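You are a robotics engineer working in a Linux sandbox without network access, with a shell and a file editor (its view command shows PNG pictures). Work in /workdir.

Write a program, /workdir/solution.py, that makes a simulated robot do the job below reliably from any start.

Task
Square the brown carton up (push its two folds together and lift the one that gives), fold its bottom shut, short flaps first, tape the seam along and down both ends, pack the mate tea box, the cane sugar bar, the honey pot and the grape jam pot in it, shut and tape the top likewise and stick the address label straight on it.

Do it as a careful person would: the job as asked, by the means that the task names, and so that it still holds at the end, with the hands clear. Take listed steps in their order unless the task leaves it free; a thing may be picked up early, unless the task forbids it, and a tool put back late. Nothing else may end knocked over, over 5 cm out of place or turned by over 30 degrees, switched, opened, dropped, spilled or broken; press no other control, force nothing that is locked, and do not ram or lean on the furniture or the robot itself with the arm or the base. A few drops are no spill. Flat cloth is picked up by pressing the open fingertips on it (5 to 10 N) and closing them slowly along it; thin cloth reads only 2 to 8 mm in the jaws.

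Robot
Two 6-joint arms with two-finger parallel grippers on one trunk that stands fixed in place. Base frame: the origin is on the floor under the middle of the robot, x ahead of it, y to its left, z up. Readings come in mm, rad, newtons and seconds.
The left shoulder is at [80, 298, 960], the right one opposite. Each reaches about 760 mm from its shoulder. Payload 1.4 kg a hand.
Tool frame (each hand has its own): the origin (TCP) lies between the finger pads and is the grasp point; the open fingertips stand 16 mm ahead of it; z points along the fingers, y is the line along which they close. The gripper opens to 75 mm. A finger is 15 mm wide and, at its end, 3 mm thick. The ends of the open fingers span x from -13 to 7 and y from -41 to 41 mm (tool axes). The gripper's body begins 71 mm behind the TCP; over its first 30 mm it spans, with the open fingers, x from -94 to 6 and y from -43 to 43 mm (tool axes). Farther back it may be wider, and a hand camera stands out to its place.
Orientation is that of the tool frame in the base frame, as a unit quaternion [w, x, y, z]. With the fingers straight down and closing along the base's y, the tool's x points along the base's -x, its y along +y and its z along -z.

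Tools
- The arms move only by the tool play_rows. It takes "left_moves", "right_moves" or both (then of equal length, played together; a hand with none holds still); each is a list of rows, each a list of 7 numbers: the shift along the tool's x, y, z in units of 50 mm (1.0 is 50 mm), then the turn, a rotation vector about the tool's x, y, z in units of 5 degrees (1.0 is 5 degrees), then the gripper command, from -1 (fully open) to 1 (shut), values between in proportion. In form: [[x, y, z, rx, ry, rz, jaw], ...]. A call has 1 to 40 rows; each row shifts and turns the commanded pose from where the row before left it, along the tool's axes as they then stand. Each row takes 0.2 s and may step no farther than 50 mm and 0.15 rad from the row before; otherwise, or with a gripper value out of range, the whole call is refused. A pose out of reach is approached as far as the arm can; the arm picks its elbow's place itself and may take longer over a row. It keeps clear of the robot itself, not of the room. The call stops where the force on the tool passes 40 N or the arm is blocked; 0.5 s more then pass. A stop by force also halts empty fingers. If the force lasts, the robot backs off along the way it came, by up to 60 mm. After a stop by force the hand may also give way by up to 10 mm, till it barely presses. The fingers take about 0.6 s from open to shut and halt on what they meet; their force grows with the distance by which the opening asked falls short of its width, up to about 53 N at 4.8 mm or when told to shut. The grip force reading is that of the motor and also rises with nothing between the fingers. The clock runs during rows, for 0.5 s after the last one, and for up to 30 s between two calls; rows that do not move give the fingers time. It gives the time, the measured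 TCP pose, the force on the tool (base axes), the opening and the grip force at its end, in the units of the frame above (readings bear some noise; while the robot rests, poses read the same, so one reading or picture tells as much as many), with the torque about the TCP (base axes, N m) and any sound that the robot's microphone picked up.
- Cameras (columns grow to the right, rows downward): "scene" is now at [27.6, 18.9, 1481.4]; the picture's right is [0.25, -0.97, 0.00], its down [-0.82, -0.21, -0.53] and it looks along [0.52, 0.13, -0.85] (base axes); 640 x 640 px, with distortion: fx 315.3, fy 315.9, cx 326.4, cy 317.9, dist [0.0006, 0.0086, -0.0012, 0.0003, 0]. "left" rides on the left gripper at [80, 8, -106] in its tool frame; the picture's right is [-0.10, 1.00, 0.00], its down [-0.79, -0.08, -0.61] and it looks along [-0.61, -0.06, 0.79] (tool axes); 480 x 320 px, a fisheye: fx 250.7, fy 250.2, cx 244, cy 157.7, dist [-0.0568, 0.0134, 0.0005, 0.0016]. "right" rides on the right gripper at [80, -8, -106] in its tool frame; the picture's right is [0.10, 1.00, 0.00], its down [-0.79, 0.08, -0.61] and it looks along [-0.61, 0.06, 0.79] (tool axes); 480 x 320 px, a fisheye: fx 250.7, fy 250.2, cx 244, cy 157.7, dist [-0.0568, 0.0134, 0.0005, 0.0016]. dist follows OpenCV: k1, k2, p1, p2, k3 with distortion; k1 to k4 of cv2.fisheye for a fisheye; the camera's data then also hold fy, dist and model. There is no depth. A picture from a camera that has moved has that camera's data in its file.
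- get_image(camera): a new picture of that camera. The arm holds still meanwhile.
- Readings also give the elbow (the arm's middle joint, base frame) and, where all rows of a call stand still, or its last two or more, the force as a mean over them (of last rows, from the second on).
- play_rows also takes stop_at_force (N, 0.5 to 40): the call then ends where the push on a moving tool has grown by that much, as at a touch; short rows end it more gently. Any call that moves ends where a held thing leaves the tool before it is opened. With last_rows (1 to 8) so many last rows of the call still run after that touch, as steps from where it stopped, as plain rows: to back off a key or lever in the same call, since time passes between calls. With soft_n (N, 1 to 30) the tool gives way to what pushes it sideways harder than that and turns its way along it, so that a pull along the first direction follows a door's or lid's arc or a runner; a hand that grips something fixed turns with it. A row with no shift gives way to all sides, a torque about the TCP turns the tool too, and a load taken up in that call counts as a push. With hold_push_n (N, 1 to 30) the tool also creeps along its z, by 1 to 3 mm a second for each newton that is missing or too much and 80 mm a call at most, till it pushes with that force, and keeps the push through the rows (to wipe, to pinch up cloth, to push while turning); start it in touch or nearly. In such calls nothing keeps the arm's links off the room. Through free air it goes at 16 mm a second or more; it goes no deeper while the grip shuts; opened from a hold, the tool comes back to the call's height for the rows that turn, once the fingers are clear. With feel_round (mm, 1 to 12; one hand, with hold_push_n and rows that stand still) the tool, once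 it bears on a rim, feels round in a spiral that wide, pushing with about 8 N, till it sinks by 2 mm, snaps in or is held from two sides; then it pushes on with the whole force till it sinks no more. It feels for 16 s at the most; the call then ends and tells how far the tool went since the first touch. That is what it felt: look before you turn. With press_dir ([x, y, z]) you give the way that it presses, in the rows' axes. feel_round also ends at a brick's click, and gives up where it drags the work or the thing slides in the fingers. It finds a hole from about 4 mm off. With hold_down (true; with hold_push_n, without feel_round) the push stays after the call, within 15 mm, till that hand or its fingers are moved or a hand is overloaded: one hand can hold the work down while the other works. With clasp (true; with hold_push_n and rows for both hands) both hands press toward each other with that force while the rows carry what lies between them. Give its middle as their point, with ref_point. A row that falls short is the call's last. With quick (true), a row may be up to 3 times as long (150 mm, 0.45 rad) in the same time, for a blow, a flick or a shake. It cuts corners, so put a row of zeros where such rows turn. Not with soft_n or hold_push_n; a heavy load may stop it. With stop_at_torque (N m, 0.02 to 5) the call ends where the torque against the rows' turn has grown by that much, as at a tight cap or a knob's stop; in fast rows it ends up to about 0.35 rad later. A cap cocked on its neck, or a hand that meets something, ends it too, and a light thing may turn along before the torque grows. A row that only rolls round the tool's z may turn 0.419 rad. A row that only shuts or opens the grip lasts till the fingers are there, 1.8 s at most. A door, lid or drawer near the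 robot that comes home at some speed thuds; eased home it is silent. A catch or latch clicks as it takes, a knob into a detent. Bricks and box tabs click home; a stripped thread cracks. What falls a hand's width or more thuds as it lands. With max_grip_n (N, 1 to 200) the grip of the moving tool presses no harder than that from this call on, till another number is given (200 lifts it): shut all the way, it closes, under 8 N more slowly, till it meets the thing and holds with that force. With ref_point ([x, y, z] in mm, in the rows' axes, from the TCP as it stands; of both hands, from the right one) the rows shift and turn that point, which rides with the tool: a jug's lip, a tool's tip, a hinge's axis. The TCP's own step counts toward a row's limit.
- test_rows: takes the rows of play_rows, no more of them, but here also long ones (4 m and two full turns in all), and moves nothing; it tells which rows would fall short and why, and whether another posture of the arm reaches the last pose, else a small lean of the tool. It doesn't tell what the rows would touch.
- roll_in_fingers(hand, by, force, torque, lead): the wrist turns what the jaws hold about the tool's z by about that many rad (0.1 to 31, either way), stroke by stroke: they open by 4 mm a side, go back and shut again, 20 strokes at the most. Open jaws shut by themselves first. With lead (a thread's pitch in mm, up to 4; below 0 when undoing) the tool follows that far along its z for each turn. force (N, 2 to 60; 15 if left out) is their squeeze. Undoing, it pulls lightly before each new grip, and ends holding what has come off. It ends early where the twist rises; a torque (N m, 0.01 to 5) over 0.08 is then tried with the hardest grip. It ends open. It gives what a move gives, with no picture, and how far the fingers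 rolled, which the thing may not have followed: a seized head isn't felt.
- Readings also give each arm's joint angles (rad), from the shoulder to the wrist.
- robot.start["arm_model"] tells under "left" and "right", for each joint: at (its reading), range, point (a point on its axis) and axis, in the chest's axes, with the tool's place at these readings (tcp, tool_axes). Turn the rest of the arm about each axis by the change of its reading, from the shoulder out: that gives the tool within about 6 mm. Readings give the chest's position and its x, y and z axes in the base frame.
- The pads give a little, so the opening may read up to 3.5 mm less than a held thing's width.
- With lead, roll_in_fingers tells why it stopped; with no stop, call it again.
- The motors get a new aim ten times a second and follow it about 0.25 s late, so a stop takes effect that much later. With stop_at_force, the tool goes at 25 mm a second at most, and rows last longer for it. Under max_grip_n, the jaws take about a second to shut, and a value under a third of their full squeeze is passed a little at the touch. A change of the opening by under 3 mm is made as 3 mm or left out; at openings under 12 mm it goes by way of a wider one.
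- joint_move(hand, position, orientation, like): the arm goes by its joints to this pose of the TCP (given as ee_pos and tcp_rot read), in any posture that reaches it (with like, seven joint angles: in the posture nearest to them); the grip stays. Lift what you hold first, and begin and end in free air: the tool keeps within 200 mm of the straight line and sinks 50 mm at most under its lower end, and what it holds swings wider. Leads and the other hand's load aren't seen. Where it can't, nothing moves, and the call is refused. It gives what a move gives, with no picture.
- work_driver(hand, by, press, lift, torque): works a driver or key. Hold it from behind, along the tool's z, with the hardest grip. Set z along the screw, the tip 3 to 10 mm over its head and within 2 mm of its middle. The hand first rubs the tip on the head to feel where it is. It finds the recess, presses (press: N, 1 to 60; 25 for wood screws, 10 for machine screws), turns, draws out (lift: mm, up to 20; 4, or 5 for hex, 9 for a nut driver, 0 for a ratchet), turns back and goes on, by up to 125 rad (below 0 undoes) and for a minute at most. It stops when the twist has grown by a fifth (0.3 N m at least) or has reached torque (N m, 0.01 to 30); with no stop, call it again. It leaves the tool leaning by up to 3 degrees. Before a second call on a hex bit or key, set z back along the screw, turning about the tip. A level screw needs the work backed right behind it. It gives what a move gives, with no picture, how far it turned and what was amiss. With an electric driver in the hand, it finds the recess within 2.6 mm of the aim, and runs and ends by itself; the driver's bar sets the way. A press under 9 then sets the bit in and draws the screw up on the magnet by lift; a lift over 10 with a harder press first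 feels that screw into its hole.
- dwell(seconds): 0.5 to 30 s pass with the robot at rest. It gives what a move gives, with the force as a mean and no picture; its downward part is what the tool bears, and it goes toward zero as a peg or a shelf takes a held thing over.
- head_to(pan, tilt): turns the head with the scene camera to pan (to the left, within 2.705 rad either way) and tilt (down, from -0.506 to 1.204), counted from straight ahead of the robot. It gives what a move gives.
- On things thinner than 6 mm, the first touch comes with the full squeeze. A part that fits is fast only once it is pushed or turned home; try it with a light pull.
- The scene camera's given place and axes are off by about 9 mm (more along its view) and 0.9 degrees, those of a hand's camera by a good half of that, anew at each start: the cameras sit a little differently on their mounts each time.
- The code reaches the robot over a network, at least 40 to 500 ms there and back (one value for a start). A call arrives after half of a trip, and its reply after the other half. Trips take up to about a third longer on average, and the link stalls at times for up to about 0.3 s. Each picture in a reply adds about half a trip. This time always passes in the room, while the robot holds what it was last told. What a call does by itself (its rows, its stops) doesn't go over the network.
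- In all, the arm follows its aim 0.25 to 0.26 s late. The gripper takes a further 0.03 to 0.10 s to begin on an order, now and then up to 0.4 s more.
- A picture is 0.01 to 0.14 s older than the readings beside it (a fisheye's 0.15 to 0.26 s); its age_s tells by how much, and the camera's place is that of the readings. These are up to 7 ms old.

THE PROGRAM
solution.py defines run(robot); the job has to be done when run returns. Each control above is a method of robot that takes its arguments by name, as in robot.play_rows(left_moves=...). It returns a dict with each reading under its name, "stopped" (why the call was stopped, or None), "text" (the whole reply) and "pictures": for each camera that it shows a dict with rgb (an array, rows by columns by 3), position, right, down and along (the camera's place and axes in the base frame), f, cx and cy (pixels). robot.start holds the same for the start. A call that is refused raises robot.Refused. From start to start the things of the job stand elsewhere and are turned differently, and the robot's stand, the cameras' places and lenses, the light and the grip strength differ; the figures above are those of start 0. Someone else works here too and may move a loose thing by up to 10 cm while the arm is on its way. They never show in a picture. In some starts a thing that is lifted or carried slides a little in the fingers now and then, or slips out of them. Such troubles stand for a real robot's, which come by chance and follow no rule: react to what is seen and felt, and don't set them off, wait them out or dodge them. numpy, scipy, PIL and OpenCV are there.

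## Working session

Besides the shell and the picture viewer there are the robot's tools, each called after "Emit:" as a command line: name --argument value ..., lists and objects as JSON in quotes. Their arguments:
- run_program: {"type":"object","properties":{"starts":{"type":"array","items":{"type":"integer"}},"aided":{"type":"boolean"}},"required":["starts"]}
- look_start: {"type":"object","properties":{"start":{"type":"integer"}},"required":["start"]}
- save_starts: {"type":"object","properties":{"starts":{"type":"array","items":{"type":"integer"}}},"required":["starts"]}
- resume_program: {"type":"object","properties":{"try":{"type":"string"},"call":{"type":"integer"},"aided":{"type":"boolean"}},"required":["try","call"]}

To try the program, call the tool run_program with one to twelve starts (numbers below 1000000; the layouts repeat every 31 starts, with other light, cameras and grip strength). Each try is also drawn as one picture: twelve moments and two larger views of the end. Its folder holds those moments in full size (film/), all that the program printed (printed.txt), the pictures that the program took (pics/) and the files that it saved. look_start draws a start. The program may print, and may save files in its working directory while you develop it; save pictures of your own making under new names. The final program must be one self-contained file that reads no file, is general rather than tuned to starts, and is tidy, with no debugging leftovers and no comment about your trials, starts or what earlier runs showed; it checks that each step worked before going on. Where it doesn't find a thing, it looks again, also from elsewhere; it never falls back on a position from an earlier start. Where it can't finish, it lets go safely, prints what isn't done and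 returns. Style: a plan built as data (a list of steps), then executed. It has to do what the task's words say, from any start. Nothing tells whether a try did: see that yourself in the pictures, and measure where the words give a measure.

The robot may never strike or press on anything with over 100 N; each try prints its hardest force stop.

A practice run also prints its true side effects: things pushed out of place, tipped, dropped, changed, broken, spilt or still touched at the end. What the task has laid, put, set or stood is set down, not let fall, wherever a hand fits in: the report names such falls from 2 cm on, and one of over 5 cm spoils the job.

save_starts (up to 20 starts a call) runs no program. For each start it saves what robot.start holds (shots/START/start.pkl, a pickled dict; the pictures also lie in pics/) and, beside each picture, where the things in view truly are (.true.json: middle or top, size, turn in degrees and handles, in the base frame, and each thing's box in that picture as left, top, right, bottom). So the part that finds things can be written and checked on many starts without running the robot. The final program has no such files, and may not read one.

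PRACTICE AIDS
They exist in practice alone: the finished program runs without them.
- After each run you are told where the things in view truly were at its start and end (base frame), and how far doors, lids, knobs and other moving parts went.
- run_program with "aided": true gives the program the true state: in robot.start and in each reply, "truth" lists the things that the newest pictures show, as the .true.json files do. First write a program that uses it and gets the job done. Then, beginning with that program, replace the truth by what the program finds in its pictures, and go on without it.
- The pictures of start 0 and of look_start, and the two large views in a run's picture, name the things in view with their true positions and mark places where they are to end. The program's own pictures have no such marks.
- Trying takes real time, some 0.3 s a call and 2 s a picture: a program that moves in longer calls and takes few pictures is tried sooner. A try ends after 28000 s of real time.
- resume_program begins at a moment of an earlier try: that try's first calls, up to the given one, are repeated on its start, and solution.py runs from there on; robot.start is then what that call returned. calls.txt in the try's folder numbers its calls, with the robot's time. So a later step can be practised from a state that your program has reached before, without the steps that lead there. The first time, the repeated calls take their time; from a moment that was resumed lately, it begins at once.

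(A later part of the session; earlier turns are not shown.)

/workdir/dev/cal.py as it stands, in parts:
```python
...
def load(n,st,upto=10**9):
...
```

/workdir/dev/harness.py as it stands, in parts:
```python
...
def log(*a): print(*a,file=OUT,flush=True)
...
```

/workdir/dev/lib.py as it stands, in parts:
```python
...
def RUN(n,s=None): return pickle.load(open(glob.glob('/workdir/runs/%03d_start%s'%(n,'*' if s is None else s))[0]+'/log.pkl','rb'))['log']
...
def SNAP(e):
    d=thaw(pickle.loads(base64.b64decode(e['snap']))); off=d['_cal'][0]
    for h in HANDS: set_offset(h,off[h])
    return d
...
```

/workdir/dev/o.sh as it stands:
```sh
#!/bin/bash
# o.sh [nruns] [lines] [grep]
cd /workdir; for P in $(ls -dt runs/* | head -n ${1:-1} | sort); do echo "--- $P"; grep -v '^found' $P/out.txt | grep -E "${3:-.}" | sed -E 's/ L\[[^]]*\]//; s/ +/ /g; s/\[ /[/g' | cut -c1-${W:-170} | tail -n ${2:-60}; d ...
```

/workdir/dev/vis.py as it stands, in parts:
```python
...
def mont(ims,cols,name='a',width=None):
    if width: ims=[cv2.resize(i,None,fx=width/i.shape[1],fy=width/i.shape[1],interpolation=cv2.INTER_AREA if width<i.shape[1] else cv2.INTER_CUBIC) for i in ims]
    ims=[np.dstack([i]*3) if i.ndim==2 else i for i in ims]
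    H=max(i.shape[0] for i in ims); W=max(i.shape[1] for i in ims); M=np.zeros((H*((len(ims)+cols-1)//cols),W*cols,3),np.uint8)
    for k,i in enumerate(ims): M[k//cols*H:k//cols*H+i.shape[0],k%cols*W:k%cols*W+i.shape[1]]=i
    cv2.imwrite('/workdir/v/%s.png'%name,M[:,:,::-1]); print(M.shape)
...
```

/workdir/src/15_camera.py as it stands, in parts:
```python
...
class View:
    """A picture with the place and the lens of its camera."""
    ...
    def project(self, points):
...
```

```bash
cd /workdir; tail -8 /tmp/dry.txt | cut -c1-200; W=210 dev/o.sh 6 4 'CRASH|STOP|SHORT'; cat runs/096_start0/out.txt | cut -c1-200 | tail -14
```

```text
23 n400 t50 
24 n387 t53 
25 n401 t50 
26 n400 t57 
27 n401 t51 
28 n253 t44 movejam:241 FAIL pack there is no room or reach to move the jam
29 n386 t49 truecartu:6
30 n386 t44 
--- runs/096_start0
CRASH Trouble('the honey is not in the hand') [('do', 2224), ('clear_away', 2111), ('move_goods', 2078), ('check_hold', 2064)]
--- runs/096_start1
CRASH Trouble('the tape did not take hold') [('dev_run', 2232), ('main', 2255), ('do', 2224), ('tape', 1917)]
--- runs/096_start10
#220 STOP stopped in row 5 (left hand): the arm was blocked (hand on something outside); the commanded pose is now the measured one
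CRASH Trouble('an arm was stopped on its way') [('do', 2224), ('tape', 1940), ('roll', 1893), ('play', 460)]
--- runs/096_start13
#108 STOP stopped in row 10 (left hand): the force on the tool passed its limit at 40 N (the readings are from after the stop); the commanded pose is now the measured one
CRASH Trouble('an arm was stopped on its way') [('main', 2255), ('do', 2224), ('square_up', 1709), ('play', 460)]
--- runs/096_start17
#137 STOP stopped in row 2 (right hand): the arm was blocked; the commanded pose is now the measured one
CRASH Trouble('an arm was stopped on its way') [('do', 2224), ('square_up', 1720), ('gives', 1704), ('play', 460)]
--- runs/096_start5
CRASH Trouble('the tape was not cut') [('dev_run', 2232), ('main', 2255), ('do', 2224), ('tape', 1947)]
found flat 0.64 tea 0.85 sugar 0.83 honey 0.88 jam 0.80 label 0.77 gun 0.61
== #31 survey done t=68 cpu 14
locate gun [ 539.9 -354.8    1. ] 0.62 [ 9.3  0.7 -1. ]
gun 21.8 [-0.8  0.9 -0.5]
#37 MOVED red tape gun [ 504. -367.  769.] -> [ 503. -367.  831.] 0 since 36
#38 MOVED red tape gun [ 503. -367.  831.] -> [ 500. -532.  839.] 1 since 37
#39 MOVED red tape gun [ 500. -532.  839.] -> [ 502. -533.  775.] 1 since 38
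== #43 turn_gun done t=103 cpu 0
locate honey [ 358.1 -203.    -0. ] 0.88 [-0.9 -2.   0. ]
glance honey [ 358.1 -200.5   -0. ] 0.74 [-0.9  0.5  0. ]
#48 MOVED honey pot [ 359. -201.  763.] -> [ 390. -154.  763.] 0 since 47
#55 MOVED honey pot [ 391. -153.  763.] -> [ 406. -150.  763.] 0 since 54
hold 0.0
CRASH Trouble('the honey is not in the hand') [('do', 2224), ('clear_away', 2111), ('move_goods', 2078), ('check_hold', 2064)]
```

```bash
cd /workdir; for d in runs/096_*; do echo $d $(stat -c '%w' $d | cut -c12-19) $(stat -c '%y' $d/log.pkl $d/film.png $d/out.txt| cut -c12-19) pics $(ls $d/pics/*.png | wc -l) cpu $(grep -o 'cpu [0-9]*' $d/out.txt | awk '{s+=$2} END {print s}'); done; ls -l --time-style=full-iso runs/096_start5/pics | awk '{print substr($7,1,8),$9}' | grep png | sed -n '1p;20p;40p;60p'; nproc; head -3 runs/096_start5/calls.txt; grep == runs/096_start5/out.txt
```

```text
runs/096_start0 14:19:14 14:24:58 00:00:00 14:24:58 pics 20 cpu 14
runs/096_start1 14:19:14 14:33:48 00:00:00 14:33:48 pics 54 cpu 58
runs/096_start10 14:20:05 14:35:38 00:00:00 14:35:38 pics 50 cpu 53
runs/096_start13 14:21:09 14:29:26 00:00:00 14:29:25 pics 34 cpu 38
runs/096_start17 14:25:13 14:30:55 00:00:00 14:30:55 pics 37 cpu 32
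runs/096_start5 14:25:10 14:40:42 00:00:00 14:40:42 pics 57 cpu 55
00:00:00 000_left.png
00:00:00 060_left.png
00:00:00 189_scene.png
2
1 1.9 s play_rows
2 4.0 s play_rows
3 5.5 s head_to
== #31 survey done t=69 cpu 12
== #43 turn_gun done t=103 cpu 0
== #97 clear_away done t=186 cpu 11
== #97 shift_flat done t=186 cpu 0
== #122 square_up done t=234 cpu 4
== #140 stand_bottom_up done t=278 cpu 6
== #159 true_up done t=322 cpu 4
== #168 fold_short_flaps done t=358 cpu 4
== #192 fold_long_flaps done t=436 cpu 8
== #208 turn_for_taping done t=468 cpu 6
== #214 ready_gun done t=483 cpu 0
```

```bash
cd /workdir; p(){ grep -v -E '^found|MOVED red' runs/096_start$1/out.txt | sed -E 's/ L\[[^]]*\]//; s/ +/ /g; s/\[ /[/g; s/up \[0 0 57\] //' | cut -c1-190; }; p 17 | tail -18; echo; p 13 | tail -12; echo; p 5 | sed -n '/shift_flat/,$p'
```

```text
#113 MOVED grape jam pot [584. -320. 773.] -> [580. -320. 766.] 0 since 112
#115 down [-1. -0. -1.] C[523 56 746] yaw -73 up [-55 -17 -1] r[376 25 56] F[0 0 0] 
#117 set C[523 56 746] yaw -73 up [-55 -17 -1] r[378 21 56] F[0 -1 0] 
== #119 clear_away done t=191 cpu 20
== #119 shift_flat done t=191 cpu 0
table 741.0
#127 lifted C[517 69 772] yaw -73 up [-55 -17 0] corner 2 U[0 0 0 0] l[458 242 739] F[2 -6 -2] r[573 -102 797] F[-2 5 0] 
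squeeze 9 366.5 364.5 797.0
squeeze 11 364.5 363.5 800.0
squeeze 13 363.5 362.1 800.0
squeeze 15 362.1 360.4 802.0
squeeze 17 360.4 359.0 801.0
squeeze 19 359.0 357.8 800.0
squeeze 21 357.8 356.8 799.0
squeeze 23 356.8 354.8 799.0
squeeze 25 354.8 353.3 799.0
#137 STOP stopped in row 2 (right hand): the arm was blocked; the commanded pose is now the measured one
CRASH Trouble('an arm was stopped on its way') [('do', 2224), ('square_up', 1720), ('gives', 1704), ('play', 460)]

#81 down [0. -2. 1.] C[472 -37 747] yaw 5 up [5 -57 0] r[37 52 334] F[0 0 0] 
#82 MOVED grape jam pot [540. -364. 794.] -> [542. -363. 770.] 1 since 81
#84 down [-1. -0. -1.] C[472 -37 747] yaw 5 up [5 -57 0] r[36 23 332] F[0 0 0] 
#86 set C[472 -37 747] yaw 5 up [5 -57 0] r[38 20 332] F[0 -1 0] 
== #88 clear_away done t=176 cpu 16
#94 nudged C[469 -109 745] yaw -15 up [-15 -55 0] corner 2 U[0 0 0 0] C[466 -82 747] yaw -15 up [-15 -55 0] corner 2 U[0 0 0 0] L[0 0 0 0] l[580 18 740] F[2 -4 -6] 
#97 LOOK 0.97 C[463 -92 744] yaw -18 up [-17 -55 0] corner 2 U[0 0 0 0] ERR [1 -1 7] -0 0 [0 0 0 0]
#102 nudged C[397 -57 744] yaw -43 up [-39 -42 0] corner 2 U[0 0 0 0] C[431 -49 747] yaw -50 up [-44 -37 0] corner 2 U[0 0 0 0] L[0 0 0 0] r[482 -255 738] F[-2 0 0] 
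#105 LOOK 0.97 C[428 -52 741] yaw -52 up [-45 -36 0] corner 2 U[0 0 0 0] ERR [3 -4 -6] 1 0 [0 0 0 0]
== #105 shift_flat done t=224 cpu 9
#108 STOP stopped in row 10 (left hand): the force on the tool passed its limit at 40 N (the readings are from after the stop); the commanded pose is now the measured one
CRASH Trouble('an arm was stopped on its way') [('main', 2255), ('do', 2224), ('square_up', 1709), ('play', 460)]

== #97 shift_flat done t=186 cpu 0
table 740.8
#105 lifted C[437 -58 773] yaw -76 up [-56 -13 0] corner 2 U[0 0 0 0] l[387 117 742] F[2 -6 -3] r[480 -232 801] F[-2 5 0] 
squeeze 9 366.4 364.9 802.0
squeeze 11 364.9 364.1 804.0
squeeze 13 364.1 362.9 804.0
squeeze 15 362.9 354.5 805.0
#118 left alone C[433 -46 803] yaw -77 up [-56 -13 0] corner 53 U[0 0 0 0] l[378 139 747] F[0 1 1] r[479 -216 871] F[0 0 0] 
#122 LOOK 0.97 C[431 -46 804] yaw -76 up [-56 -13 0] corner 53 U[0 0 0 0] ERR [-1 0 1] 0 1 [0 0 0 0]
== #122 square_up done t=234 cpu 4
#125 on C[460 -37 826] yaw -75 up [-54 -14 11] corner 54 U[0 0 0 0] l[396 -98 928] F[1 0 1] 
#127 pinched C[460 -39 838] yaw -76 up [-53 -13 17] corner 54 U[0 0 -2 0] l[396 -99 929] F[1 0 1] 
#133 carried C[449 -27 884] yaw -65 up [-3 -2 57] corner 62 U[0 0 -1 0] l[522 -30 988] F[-1 0 1] 
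#135 down C[445 -23 868] yaw -65 up [0 -1 57] corner 59 U[0 0 1 0] l[521 -29 967] F[0 0 -1] 
#140 LOOK 0.96 C[445 -20 868] yaw -65 corner 61 U[-1 0 0 5] ERR [-1 2 1] 0 2 [-1 0 -1 5]
== #140 stand_bottom_up done t=278 cpu 6
#159 LOOK 0.95 C[450 -12 868] yaw -61 corner 83 U[-3 3 -4 3] ERR [-2 2 1] -0 -0 [-2 2 -2 4]
== #159 true_up done t=322 cpu 4
#164 short C[452 -14 866] yaw -61 corner 87 U[138 144 -2 -2] l[401 25 876] F[-2 1 -3] r[462 -68 878] F[1 -1 -3] 
#168 LOOK 0.96 C[447 -12 868] yaw -60 corner 87 U[79 80 -3 -1] ERR [-1 0 1] 0 -1 [2 -1 -2 0]
== #168 fold_short_flaps done t=358 cpu 4
#174 bridge C[445 -14 866] yaw -61 corner 88 U[119 109 0 -1] l[465 106 971] F[2 -2 -2] r[403 35 902] F[-1 -2 -1] 
#176 42 C[446 -15 866] yaw -61 corner 87 U[119 109 42 -2] l[435 87 954] F[6 -3 -9] r[402 35 902] F[-1 -1 -1] 
#179 50 C[447 -16 866] yaw -61 corner 87 U[89 85 50 -1] l[431 84 949] F[5 -2 -8] r[389 28 1014] F[0 -1 1] 
#184 68 C[450 -20 866] yaw -60 corner 90 U[90 90 68 87] l[425 80 935] F[2 0 -2] r[437 -15 927] F[-1 0 -7] 
#192 LOOK 0.97 C[450 -18 868] yaw -60 corner 90 U[86 82 36 49] ERR [-1 0 1] 0 -1 [-2 -5 0 -2]
== #192 fold_long_flaps done t=436 cpu 8
#195 on C[451 -18 866] yaw -60 corner 90 U[87 87 36 52] r[489 6 960] F[1 1 -1] 
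#197 pinched C[451 -18 867] yaw -60 corner 90 U[87 87 36 51] r[490 7 961] F[1 0 -1] 
#201 carried C[454 -8 871] yaw -29 up [-2 -3 57] corner 90 U[87 87 34 51] r[473 28 970] F[0 0 0] 
#203 down C[451 -15 867] yaw -29 corner 90 U[87 87 36 51] r[472 24 961] F[1 0 -1] 
#208 LOOK 0.96 C[450 -15 868] yaw -29 corner 89 U[89 81 36 51] ERR [-1 0 1] 0 -1 [2 -6 0 0]
== #208 turn_for_taping done t=468 cpu 6
locate gun [524.6 -499.6 38.2] 0.42 [3.7 6.9 -2.8]
gun 21.6 [-0.3 0.4 -0.6]
== #214 ready_gun done t=483 cpu 0
#220 held C[447 -23 866] yaw -27 corner 90 U[90 90 88 90] l[383 29 923] F[2 -2 -15] 
#223 roll (122, 6, 86) [125. 2. 8.] [-0. 0. -0.] 
#224 roll (125, 6, 86) [123. 2. 9.] [-3. -0. -0.] 
#225 roll (123, 6, 86) [119. 1. 9.] [-6. -0. -1.] rip
#226 roll (119, 19, 86) [119. 0. 20.] [-6. 0. 0.] rip
#227 roll (119, 32, 86) [119. 0. 32.] [-6. -0. 1.] 
#228 roll (119, 44, 86) [118. 1. 45.] [-6. -0. 1.] rip
#229 up C[447 -23 866] yaw -27 corner 90 U[90 90 88 90] l[385 29 923] F[7 -5 -15] r[582 -68 1096] F[-10 0 -2] rip
#230 roll (118, 58, 86) [115. 1. 60.] [-2. 0. -1.] 
#231 roll (113, 70, 83) [101. 3. 70.] [0. -0. -0.] 
#232 roll (97, 64, 80) [86. 3. 68.] [0. 0. -2.] 
#233 roll (95, 62, 80) [87. 3. 65.] [0. -0. -3.] 
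#234 roll (93, 65, 80) [84. 1. 64.] [-1. -0. -6.] 
#235 roll (75, 64, 80) [68. 0. 65.] [-1. 0. -6.] rip
#236 roll (52, 65, 80) [44. 1. 65.] [-1. -0. -6.] 
#237 roll (30, 65, 80) [22. 0. 66.] [-1. 0. -7.] 
#241 left off C[447 -24 866] yaw -27 corner 90 U[90 90 90 90] r[483 -13 1117] F[-1 0 -6] 
#242 roll (0, 66, 65) [-7. 3. 66.] [-0. -0. -5.] 
#243 roll (-35, 66, 52) [-40. 3. 66.] [-1. -1. -4.] snap
#244 roll (-70, 66, 44) [-75. 1. 65.] [-0. 0. -5.] 
#247 roll (-100, 65, 38) [-104. -0. 64.] [-1. -0. -4.] 
#248 beside C[446 -24 866] yaw -27 corner 90 U[90 90 90 90] l[463 28 915] F[-1 -2 -12] r[263 107 1072] F[-1 0 -4] 
#249 roll (-118, 66, 35) [-128. 3. 60.] [-0. -0. 0.] 
#250 roll (-132, 60, 35) [-140. 8. 64.] [-1. -1. 1.] 
#251 roll (-124, 38, 35) [-128. 0. 38.] [1. 1. -1.] 
#252 roll (-128, 38, 35) [-124. -4. 37.] [3. -0. -0.] 
#253 roll (-124, 28, 35) [-122. -3. 31.] [7. 2. -2.] 
#254 roll (-122, 17, 35) [-122. -1. 20.] [7. 1. -2.] 
#255 roll (-122, 6, 35) [-123. -1. 9.] [7. 2. -2.] 
#256 down C[446 -25 866] yaw -27 corner 90 U[90 90 90 90] l[460 28 915] F[-6 2 -13] r[238 120 1009] F[7 -2 -1] 
#257 roll (-123, 6, 43) [-122. -1. 5.] [6. 0. -1.] 
#258 roll (-122, 6, 49) [-122. -1. 4.] [7. 1. -2.] 
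#259 roll (-122, 6, 55) [-123. 0. 7.] [7. 1. -3.] 
#260 roll (-123, 6, 61) [-125. 2. 9.] [7. 2. -3.] 
#261 roll (-125, 6, 67) [-126. 4. 11.] [6. 1. -2.] 
#262 roll (-126, 6, 73) [-127. 9. 16.] [6. -0. -1.] 
CRASH Trouble('the tape was not cut') [('dev_run', 2232), ('main', 2255), ('do', 2224), ('tape', 1947)]
```

```bash
cd /workdir; ls runs/096_start5/film runs/096_start5/pics | tail -32 | tr '\n' ' '; cat dev/vis.py | head -30; cat dev/cams.py; grep -n -i "snap" runs/096_start*/calls.txt | head -3; python3 -c "
import pickle
L=pickle.load(open('runs/096_start5/log.pkl','rb'))['log']
for e in L:
    if e['n'] in (225,243): print({k:v for k,v in e['reply'].items() if 'heard' in k or 'sound' in k})
print([k for k in L[-1]['T']])
"
```

```text
200_scene.json 200_scene.png 202_scene.json 202_scene.png 205_scene.json 205_scene.png 210_scene.json 210_scene.png 219_scene.json 219_scene.png 222_scene.json 222_scene.png 224_scene.json 224_scene.png 228_scene.json 228_scene.png 230_scene.json 230_scene.png 235_scene.json 235_scene.png 236_scene.json 236_scene.png 248_scene.json 248_scene.png 257_scene.json 257_scene.png 269_scene.json 269_scene.png 276_scene.json 276_scene.png 284_scene.json 284_scene.png from lib import *
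CORN=np.array([(a,b,c) for a in(-.5,.5) for b in(-.5,.5) for c in(-.5,.5)])
EDG=[(i,j) for i in range(8) for j in range(i) if bin(i^j).count('1')==1]
def wire(im,v,box,col=(255,0,255),s=1):
    c=box.centre+(CORN*2*box.half)@box.axes.T
    for i,j in EDG: cv2.polylines(im,[(((v.project(np.linspace(c[i],c[j],8))+.5)*s-.5)*16).clip(-1e5,1e5).astype(np.int32)],False,col,1,cv2.LINE_AA,4)
def big(v,s=2): return cv2.resize(np.ascontiguousarray(v.rgb),None,fx=s,fy=s,interpolation=cv2.INTER_CUBIC)
def mont(ims,cols,name='a',width=None):
    if width: ims=[cv2.resize(i,None,fx=width/i.shape[1],fy=width/i.shape[1],interpolation=cv2.INTER_AREA if width<i.shape[1] else cv2.INTER_CUBIC) for i in ims]
    ims=[np.dstack([i]*3) if i.ndim==2 else i for i in ims]
    H=max(i.shape[0] for i in ims); W=max(i.shape[1] for i in ims); M=np.zeros((H*((len(ims)+cols-1)//cols),W*cols,3),np.uint8)
    for k,i in enumerate(ims): M[k//cols*H:k//cols*H+i.shape[0],k%cols*W:k%cols*W+i.shape[1]]=i
    cv2.imwrite('/workdir/v/%s.png'%name,M[:,:,::-1]); print(M.shape)
from scipy.optimize import least_squares
def START(i): return pickle.load(open(f'/workdir/shots/{i}/start.pkl','rb'))
def true_view(i,cam):
    v=View(START(i)['pictures'][cam]); T=json.load(open(f'/workdir/shots/{i}/pics/000_{cam}.true.json'))['things']; H,W=v.rgb.shape[:2]
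    obs=[(t['centre']+(CORN*t['size'])@rot_z(t['yaw']).T,np.array(t['box'],float)) for t in T if 'box' in t and len(t.get('size',()))==3]
    def res(x):
        w=v.moved(x); r=[]
        for c,b in obs:
            u=w.project(c); r+=list((np.r_[u.min(0),u.max(0)]-b)*((b>1)&(b<vec(W,H,W,H)-2)))
        return np.r_[r,x/vec(8,8,8,1,1,1)*(.4 if cam=='scene' else .1)]
    f=least_squares(res,np.zeros(6),loss='soft_l1'); w=v.moved(f.x); w.err=f.x; w.rms=np.sqrt((f.fun**2).mean()); w.n=len(obs); return w
def rect(c,yaw,a,b,z): return [vec(*c[:2],z)+rot_z(yaw)@vec(i*a/2,j*b/2,0) for i,j in((1,1),(-1,1),(-1,-1),(1,-1))]
def known_edges(T):
    E={}; t=T['inside'] if 'inside' in T else T['brown carton inside']; yaw=t['yaw']; c=np.array(t['top'])+rot_z(yaw)@vec(75,44.5,0)
    E['card']=rim(rect(c,yaw,370,251,751),10)
    for k,n in(('honey','honey pot'),('jam','grape jam pot')):
        if n in T: E[k]=rim(vec(*T[n]['centre'][:2],785)+heading(np.arange(0,360,18))*25.5)
from vis import *
import sys
n,s,cam,cols,w=sys.argv[1:6]; crop=[int(x) for x in sys.argv[6:10]]
ims=[e['pictures'][cam]['rgb'] for e in RUN(int(n),s) if e['pictures'] and cam in e['pictures']]
if len(sys.argv)>10: ims=eval('ims[%s]'%sys.argv[10])
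if crop: ims=[i[crop[1]:crop[3],crop[0]:crop[2]] for i in ims]
mont(ims,int(cols),width=int(w))
{'heard': 'rip'}
{'heard': 'snap'}
['brown carton', 'mate tea box', 'inside', 'cane sugar bar', 'honey pot', 'grape jam pot', 'address label', 'red tape gun', 'right bottom flap', 'back bottom flap', 'right wall', 'left top flap', 'left wall', 'front top flap', 'left bottom flap', 'label feeder', 'front bottom flap', 'back wall', 'back top flap', 'mate gourd', 'leaflet', 'right top flap']
```

View /workdir/runs/096_start5/film.png

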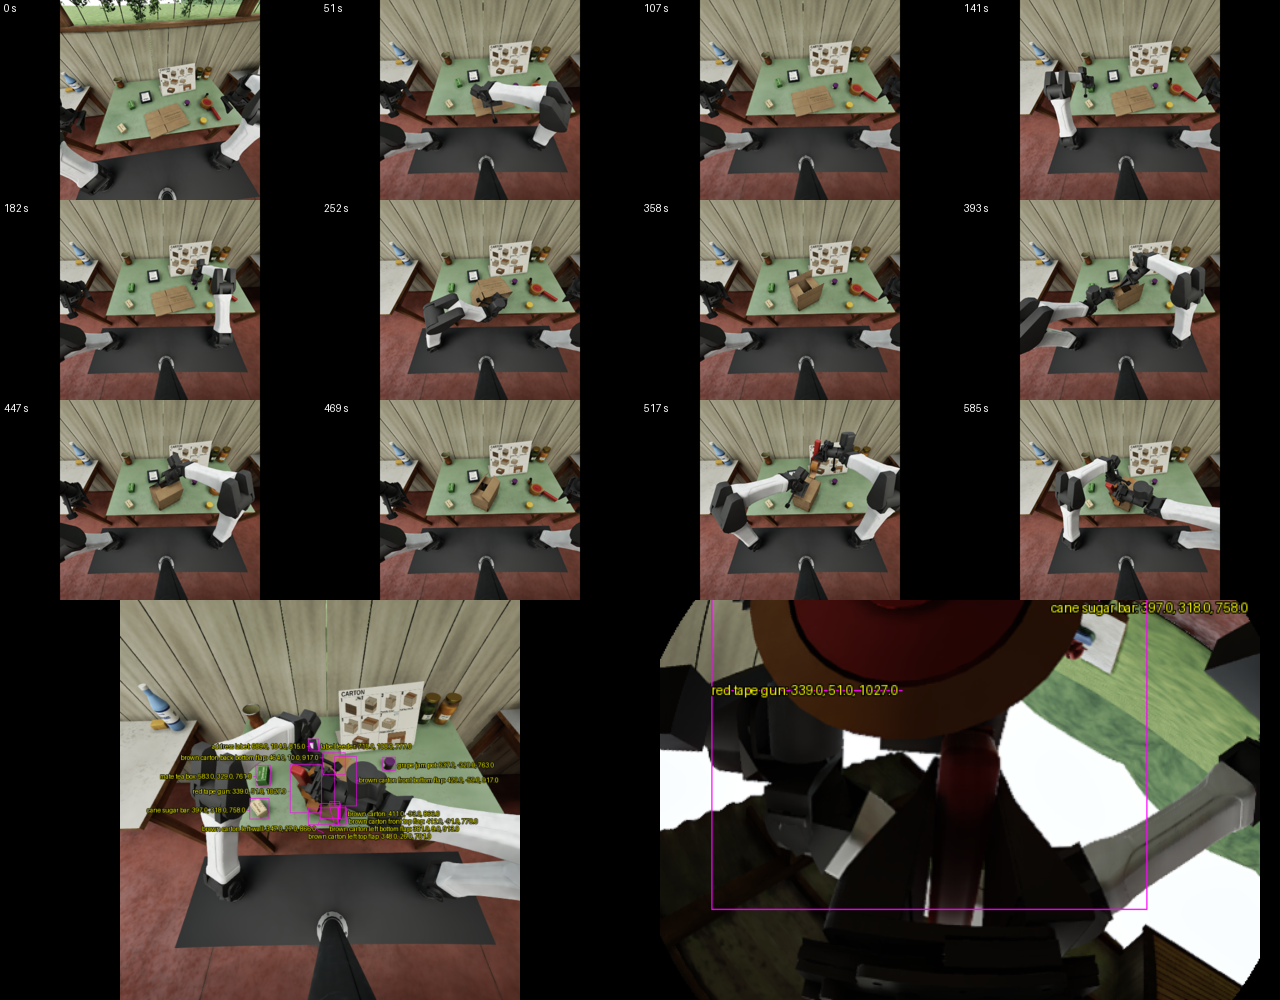

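```bash
cd /workdir; p(){ grep -v -E '^found|MOVED red' runs/$1/out.txt | sed -E 's/ L\[[^]]*\]//; s/ +/ /g; s/\[ /[/g; s/up \[0 0 57\] //; s/\. / /g; s/\.\]/]/g' | cut -c1-190; }; p 096_start1 | sed -n '/turn_for_taping/,$p'; echo; p 096_start10 | sed -n '/turn_for_taping/,$p'; echo; p 092_start9 | grep -E 'roll' | awk '{printf "%s%s%s%s ", $3,$4,$5,($NF~/rip|snap/?"="$NF:"")}'; for r in runs/08[0-5]*; do echo; echo -n "$r "; grep roll $r/out.txt | grep -E 'rip|snap' | awk '{printf "%s%s%s=%s ", $3,$4,$5,$NF}'; done
```

```text
== #202 turn_for_taping done t=406 cpu 6
locate gun [521.7 -500.3 38.2] 0.54 [1.8 5.2 -2.8]
gun 21.8 [0.4 0.8 -1.4]
== #208 ready_gun done t=419 cpu 0
#214 held C[441 -18 866] yaw -19 corner 89 U[87 93 35 53] l[381 60 919] F[3 -3 -15] 
#217 roll (122, 6, 86) [122 -1 5] [-0 0 0] 
#218 roll (122, 6, 86) [120 0 4] [-3 -0 0] 
#219 roll (120, 6, 86) [116 0 4] [-6 -1 -0] 
#220 roll (116, 19, 86) [110 -0 16] [-6 -1 1] 
#221 roll (110, 32, 86) [109 -2 29] [-6 -0 1] 
#222 roll (109, 44, 86) [108 -2 40] [-6 0 1] 
#223 up C[427 -25 867] yaw -26 corner 88 U[87 92 34 53] l[388 57 919] F[6 -5 -13] r[578 -36 1090] F[-10 0 -1] 
CRASH Trouble('the tape did not take hold') [('dev_run', 2232), ('main', 2255), ('do', 2224), ('tape', 1917)]

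== #177 turn_for_taping done t=383 cpu 6
locate gun [542.9 -495.8 38.1] 0.46 [-2 7.7 -2.9]
gun 21.8 [1.6 1.9 0.4]
== #182 ready_gun done t=395 cpu 0
#188 held C[446 -25 866] yaw -28 corner 90 U[89 89 80 59] l[386 33 925] F[2 -3 -16] 
#191 roll (122, 6, 86) [126 3 7] [-0 -0 -1] 
#192 roll (126, 6, 86) [123 3 8] [-3 -1 -0] 
#193 roll (123, 6, 86) [119 3 7] [-6 -1 -1] rip
#194 roll (119, 19, 86) [119 2 18] [-6 -1 1] rip
#195 roll (119, 32, 86) [119 2 32] [-6 -1 1] 
#196 roll (119, 44, 86) [119 2 43] [-6 -1 1] rip
#197 up C[446 -25 866] yaw -28 corner 90 U[89 89 80 59] l[389 34 926] F[7 -6 -15] r[580 -71 1093] F[-10 0 -2] rip
#198 roll (119, 58, 86) [116 5 58] [-2 -2 -0] 
#199 roll (114, 70, 83) [112 6 76] [-1 -1 -1] 
#200 roll (98, 64, 80) [91 11 77] [-0 -1 -2] 
#201 roll (96, 62, 80) [93 11 75] [0 -1 -4] 
#202 roll (94, 75, 80) [83 4 73] [-1 -2 -6] 
#203 roll (75, 73, 80) [71 1 73] [-1 -0 -6] snap
#204 roll (52, 73, 80) [50 1 73] [-1 -0 -6] 
#205 roll (30, 73, 80) [28 -1 74] [-1 0 -7] 
#209 left off C[445 -23 866] yaw -28 corner 90 U[89 89 86 52] r[482 -16 1121] F[-1 0 -5] 
#210 roll (0, 74, 65) [-14 -1 64] [-0 -1 -4] 
#211 roll (-35, 64, 52) [-41 3 63] [-0 -0 -5] 
#212 roll (-70, 63, 44) [-75 1 62] [-0 -0 -4] 
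#215 roll (-100, 62, 38) [-105 2 62] [-0 1 -5] 
#216 beside C[446 -23 866] yaw -28 corner 90 U[90 90 90 50] l[484 20 913] F[-2 -1 -13] r[263 112 1071] F[-1 1 -4] 
#217 roll (-118, 64, 35) [-128 2 57] [-0 -0 1] 
#218 roll (-132, 58, 35) [-141 6 59] [-0 -0 1] 
#219 roll (-124, 38, 35) [-127 1 37] [0 0 -1] 
#220 STOP stopped in row 5 (left hand): the arm was blocked (hand on something outside); the commanded pose is now the measured one
CRASH Trouble('an arm was stopped on its way') [('do', 2224), ('tape', 1940), ('roll', 1893), ('play', 460)]

(122,-4,86) (126,-4,86) (123,-4,86)=rip (119,12,86)=rip (119,28,86)=rip (119,44,86)=rip (120,58,86) (115,70,83) (99,64,80) (97,62,80)=rip (95,65,80) (75,64,80)=rip (52,64,80)=rip (30,64,80)=rip (0,65,65)=rip (-35,65,52)=rip (-70,65,44)=rip (-100,64,38)=rip (-118,66,35) (-132,60,35) (-124,38,35) (-127,38,35)=rip (-122,24,35) (-120,10,35)=rip (-120,-4,35)=rip (-120,-4,43)=rip (-119,-4,49)=snap (-133,-4,49) 
runs/080_start9 
runs/081_start9 
runs/082_start9 
runs/083_start9 
runs/084_start9 
runs/085_start9 
```

```bash
cd /workdir/dev; cat > z.py <<'EOF'
"""z.py cols half width  run_start:n,n,n ... : scene crops round the carton"""
from vis import *
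import sys
ims=[]; cols,half,width=map(int,sys.argv[1:4])
for a in sys.argv[4:]:
    r,ns=a.split(':'); n,s=r.split('_'); L=RUN(int(n),s)
    for k in map(int,ns.split(',')):
        e=[e for e in L if e['pictures'] and e['n']<=k][-1]; cam=list(e['pictures'])[0]; v=View(e['pictures'][cam]); im=v.rgb
        if cam=='scene':
            d=SNAP(e); u=v.project(d['carton'].centre+Z*30).astype(int); im=im[max(0,u[1]-half):u[1]+half,max(0,u[0]-half):u[0]+half]
        im=cv2.resize(np.ascontiguousarray(im),None,fx=width/im.shape[1],fy=width/im.shape[1],interpolation=cv2.INTER_CUBIC); cv2.putText(im,'%s #%d'%(r,e['n']),(3,14),0,.5,(255,255,0),1); ims.append(im)
mont(ims,cols)
EOF
python3 z.py 3 90 340 96_5:220,241,248 96_10:188,209,216 96_1:200,214,223
```

```text
(1020, 1020, 3)
```

View /workdir/v/a.png

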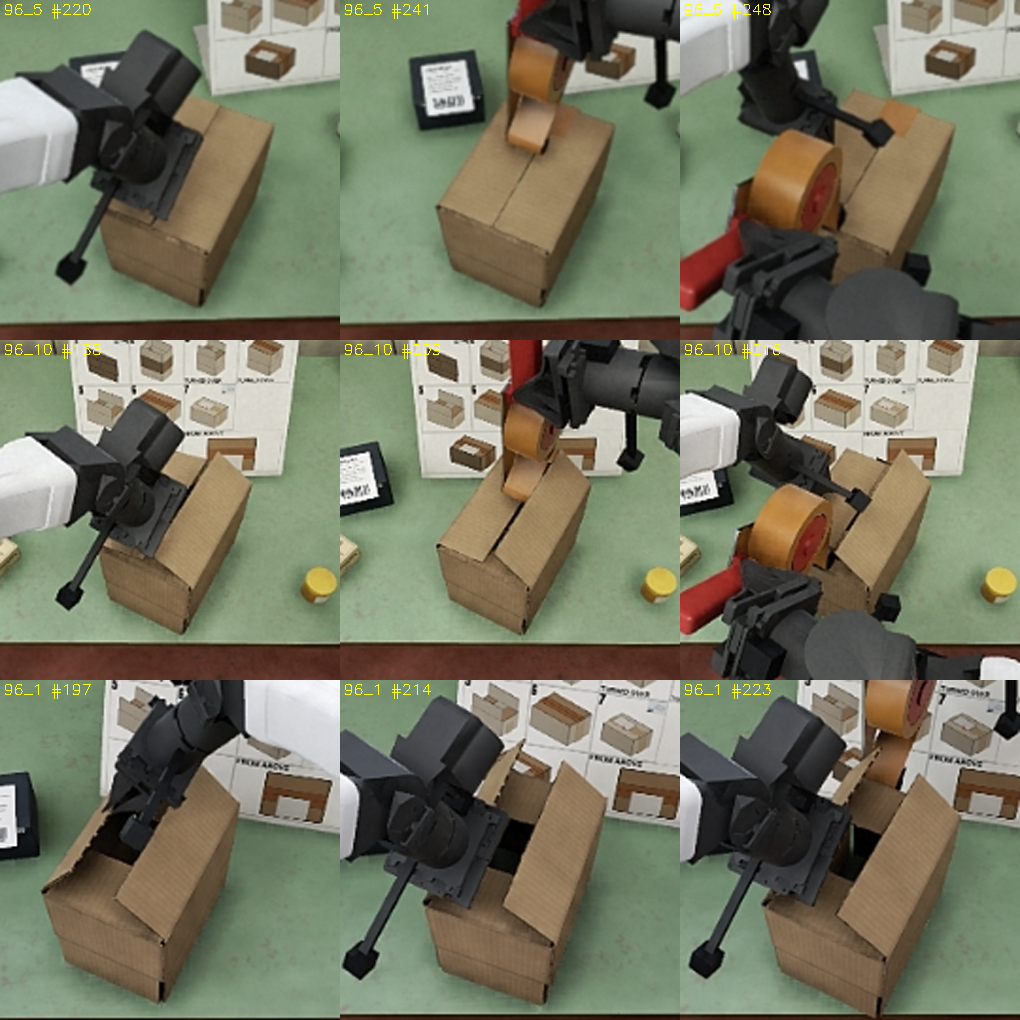

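```bash
cd /workdir; wc -l src/*; cat src/30_motion.py
```

```text
   122 src/10_geometry.py
    44 src/15_camera.py
   216 src/20_arm.py
   195 src/30_motion.py
   167 src/40_things.py
   317 src/50_vision.py
    71 src/55_eyes.py
   291 src/60_plans.py
    88 src/62_gun_plans.py
    65 src/64_goods_plans.py
    38 src/66_label_plans.py
   506 src/70_job.py
     2 src/80_plan.py
  2122 total
# ---------------------------------------------------------------- motion


class Trouble(Exception):
    """A step did not work."""


class Arms:
    """Moves the two arms along paths of true joint angles, and keeps the aims that the motors were last given."""

    def __init__(self, robot):
        self.robot, self.reply = robot, robot.start
        self.aim = {hand: self.read(hand) for hand in HANDS}
        self.asked = {hand: min(self.opening(hand), FULL_OPENING) for hand in HANDS}
        self.load = {hand: None for hand in HANDS}
        self.adrift = {hand: False for hand in HANDS}

    def call(self, name, **arguments):
        reply = getattr(self.robot, name)(**arguments)
        if "left_ee_pos" in reply:
            self.reply = reply
        return reply

    def read(self, hand):
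        w, x, y, z = self.reply[hand + "_tcp_rot"]
        axes = Rotation.from_quat([x, y, z, w]).as_matrix()
        return inverse(hand, self.reply[hand + "_ee_pos"] + SHIFT[hand], axes, at=0)[0]

    def pose(self, hand):
        return forward(hand, self.joints(hand))

    def tip(self, hand, at=TIP):
        point, axes = self.pose(hand)
        return point + axes @ at

    def opening(self, hand):
        return self.reply[hand + "_gripper_width"]

    def joints(self, hand):
        return self.read(hand) + misreading(hand, self.read(hand))

    def aimed(self, hand):
        return self.aim[hand] + misreading(hand, self.aim[hand])

    def balls(self, hand, q=None):
        q = self.joints(hand) if q is None else q
        return Balls(*body(hand, q, self.opening(hand), self.extra(hand)))

    def extra(self, hand):
        return self.load[hand] and self.load[hand].balls

    def bearing_load(self, hand, q):
        load = self.load[hand]
        return q if load is None else loaded(hand, q, Z * load.weight, load.centre)

    def push(self, hand, at=TIP):
        """The force that the tool puts on its work, from how far the soft joints lag their aim."""
        q = self.joints(hand)
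        torque = STIFFNESS * (self.aimed(hand) - self.bearing_load(hand, q))
        lever = jacobian(hand, q, self.tip(hand, at))[:3].T
        return np.linalg.lstsq(lever / FRICTION[:, None], torque / FRICTION, rcond=None)[0]

    def play(self, paths, pace=30, **options):
        """Plays joint paths of equal length, at most `pace` mm a row."""
        paths = {hand: np.vstack([self.aim[hand]] + [within_reach(hand, self.bearing_load(hand, q)) - misreading(hand, q)
                                                     for q in np.atleast_2d(path)]) for hand, path in paths.items()}
        counts = np.max([rows_needed(hand, path, pace) for hand, path in paths.items()], axis=0)
        aims = {hand: np.vstack([np.linspace(a, b, n + 1)[1:] for a, b, n in zip(path, path[1:], counts)])
                for hand, path in paths.items()}
        for first in range(0, counts.sum(), 40):
            part = {hand: aims[hand][first:first + 40] for hand in aims}
            reply = self.call("play_rows", **{hand + "_moves": self.rows(hand, part[hand]) for hand in part}, **options)
            short = any(hand + " hand out of reach, approached as far as the arm can" in reply for hand in part)
            if reply["stopped"] or short:
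                for hand in part:
                    self.aim[hand] = self.read(hand)
                    self.adrift[hand] |= short and not reply["stopped"]
                raise Trouble("an arm was stopped on its way")

    def anchor(self, hand):
        """After rows that fell short the robot's aim is unknown; a joint move in free air sets it anew."""
        self.aim[hand], self.adrift[hand] = self.read(hand), False
        self.call("joint_move", hand=hand, position=list(self.reply[hand + "_ee_pos"]),
                  orientation=list(self.reply[hand + "_tcp_rot"]), like=list(self.reply[hand + "_joint angles"]))

    def rows(self, hand, aims):
        rows = []
        for aim in aims:
            (last_point, last_axes), (point, axes) = forward(hand, self.aim[hand]), forward(hand, aim)
            rows.append([*(last_axes.T @ (point - last_point) / 50).tolist(),
                         *(to_rotvec(last_axes.T @ axes) / (5 * DEG)).tolist(),
                         float(1 - 2 * self.asked[hand] / FULL_OPENING)])
            self.aim[hand] = aim
        return rows

    def grip(self, opening, *hands, **options):
        self.asked.update(dict.fromkeys(hands, opening))
        self.call("play_rows", **{hand + "_moves": self.rows(hand, [self.aim[hand]] * 4) for hand in hands}, **options)

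    def settle(self, goals, within=1.5, at=TIP):
        """Friction leaves a soft arm off its aim; this aims beyond until the point `at` is where the postures put it."""
        for _ in range(4):
            ways = {hand: place_of(hand, q, at) - self.tip(hand, at) for hand, q in goals.items()}
            if max(map(norm, ways.values())) < within:
                break
            self.play({hand: self.unloaded(hand, self.aimed(hand)) + np.clip(q - self.joints(hand), -0.04, 0.04) * 0.8
                       for hand, q in goals.items()}, 8)

    def unloaded(self, hand, q):
        return 2 * q - self.bearing_load(hand, q)

    def relax(self, *hands):
        self.play({hand: self.joints(hand) for hand in hands}, pace=12)

    def shift(self, ways, pace=15):
        """Moves the fingertips of each hand straight from where they are."""
        parts = np.linspace(0, 1, int(max(map(norm, ways.values())) / 20) + 2)[1:]
        self.play({hand: [backed(hand, self.joints(hand), by * part) for part in parts] for hand, by in ways.items()}, pace)

    def travel(self, hand, goal, obstacles, opening=None, pace=45):
        """Takes one arm through free air to a posture, round the obstacles and the other arm."""
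        if opening is not None:
            self.asked[hand] = opening
        if self.adrift[hand]:
            self.anchor(hand)
        obstacles = obstacles + [self.balls(OTHER[hand])]
        widest = max(self.asked[hand], self.opening(hand))
        self.play({hand: route(hand, self.joints(hand), goal, widest, obstacles, self.extra(hand))}, pace)

    def park(self, hand, obstacles):
        if np.abs(self.aimed(hand) - parked(hand)).max() > 0.1:
            self.travel(hand, parked(hand), obstacles)

    def begin(self, starts, obstacles, opening=None):
        """Brings the hands to these postures; an arm that is in the way, or has no posture, is parked first."""
        def room(hand):
            return clearance(hand, starts[hand], FULL_OPENING, [self.balls(OTHER[hand])], self.extra(hand))

        hands = sorted(starts, key=room, reverse=True)
        if len(hands) == 1 or room(hands[0]) < 30:
            self.park(OTHER[hands[0]], obstacles)
        for hand in hands:
            self.travel(hand, starts[hand], obstacles, opening)


def rows_needed(hand, path, pace):
    points, axes = forward(hand, np.linspace(path[:-1], path[1:], 9))
    shift = 8 * norm(np.diff(points, axis=0)).max(0)
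    turn = 8 * norm(np.diff(axes, axis=0).reshape(8, -1, 9)).max(0) / np.sqrt(2)
    sweep = np.abs(np.diff(path, axis=0)).max(1)
    return np.ceil(np.maximum(shift / pace, np.maximum(turn, sweep) / min(0.12, pace * 0.004)) + 1e-6).astype(int)


def parked(hand):
    return inverse(hand, vec(260, 440 * SIDE[hand], 1030), pointing(35 * SIDE[hand], 15))[0]


def route(hand, start, goal, opening, obstacles, extra):
    """The cheapest chain of straight joint moves; the links between candidates are checked only when needed."""
    nodes = [start, goal]
    for end in (start, goal):
        point, axes = forward(hand, end)
        inward = unit((arm_base(hand) - point) * vec(1, 1, 0))
        for away in (Z, -axes[:, 2], unit(Z + inward), unit(Z - axes[:, 2])):
            for far in (60, 130, 220):
                nodes.append(within_reach(hand, inverse(hand, point + away * far, axes, at=0)[0]))
    random = np.random.default_rng(0)
    between = start + (goal - start) * random.uniform(0, 1, (60, 1))
    nodes += list(within_reach(hand, between + random.normal(vec(0, -0.5, 0, 0, 0, 0), 0.4, (60, 6))))
    nodes = np.array(nodes)
    gaps = clearance(hand, nodes, opening, obstacles, extra)
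    usable = gaps > 15
    usable[:2] = True
    nodes, ends = nodes[usable], gaps[:2]
    length = norm((nodes[:, None] - nodes[None]) * vec(450, 450, 350, 200, 200, 120))
    cost, known = length + 30, np.eye(len(nodes), dtype=bool)
    for _ in range(300):
        before = dijkstra(cost, indices=0, return_predecessors=True)[1]
        chain = [1]
        while chain[0]:
            chain.insert(0, before[chain[0]])
        fresh = [(a, b) for a, b in zip(chain, chain[1:]) if not known[a, b]]
        if not fresh:
            break
        for a, b in fresh:
            q = np.linspace(nodes[a], nodes[b], int(length[a, b] / 16) + 3)
            wanted = np.full(len(q), 30.0)
            for end, gap in zip((start, goal), ends):
                wanted = np.minimum(wanted, gap - 1 + 0.15 * norm(forward(hand, q)[0] - forward(hand, end)[0]))
            lack = np.maximum(0, wanted - clearance(hand, q, opening, obstacles, extra))
            cost[a, b] = cost[b, a] = length[a, b] + 30 + lack.max() ** 2 * 4 + lack.sum() * 3
            known[a, b] = known[b, a] = True
    return nodes[chain[1:]]
```

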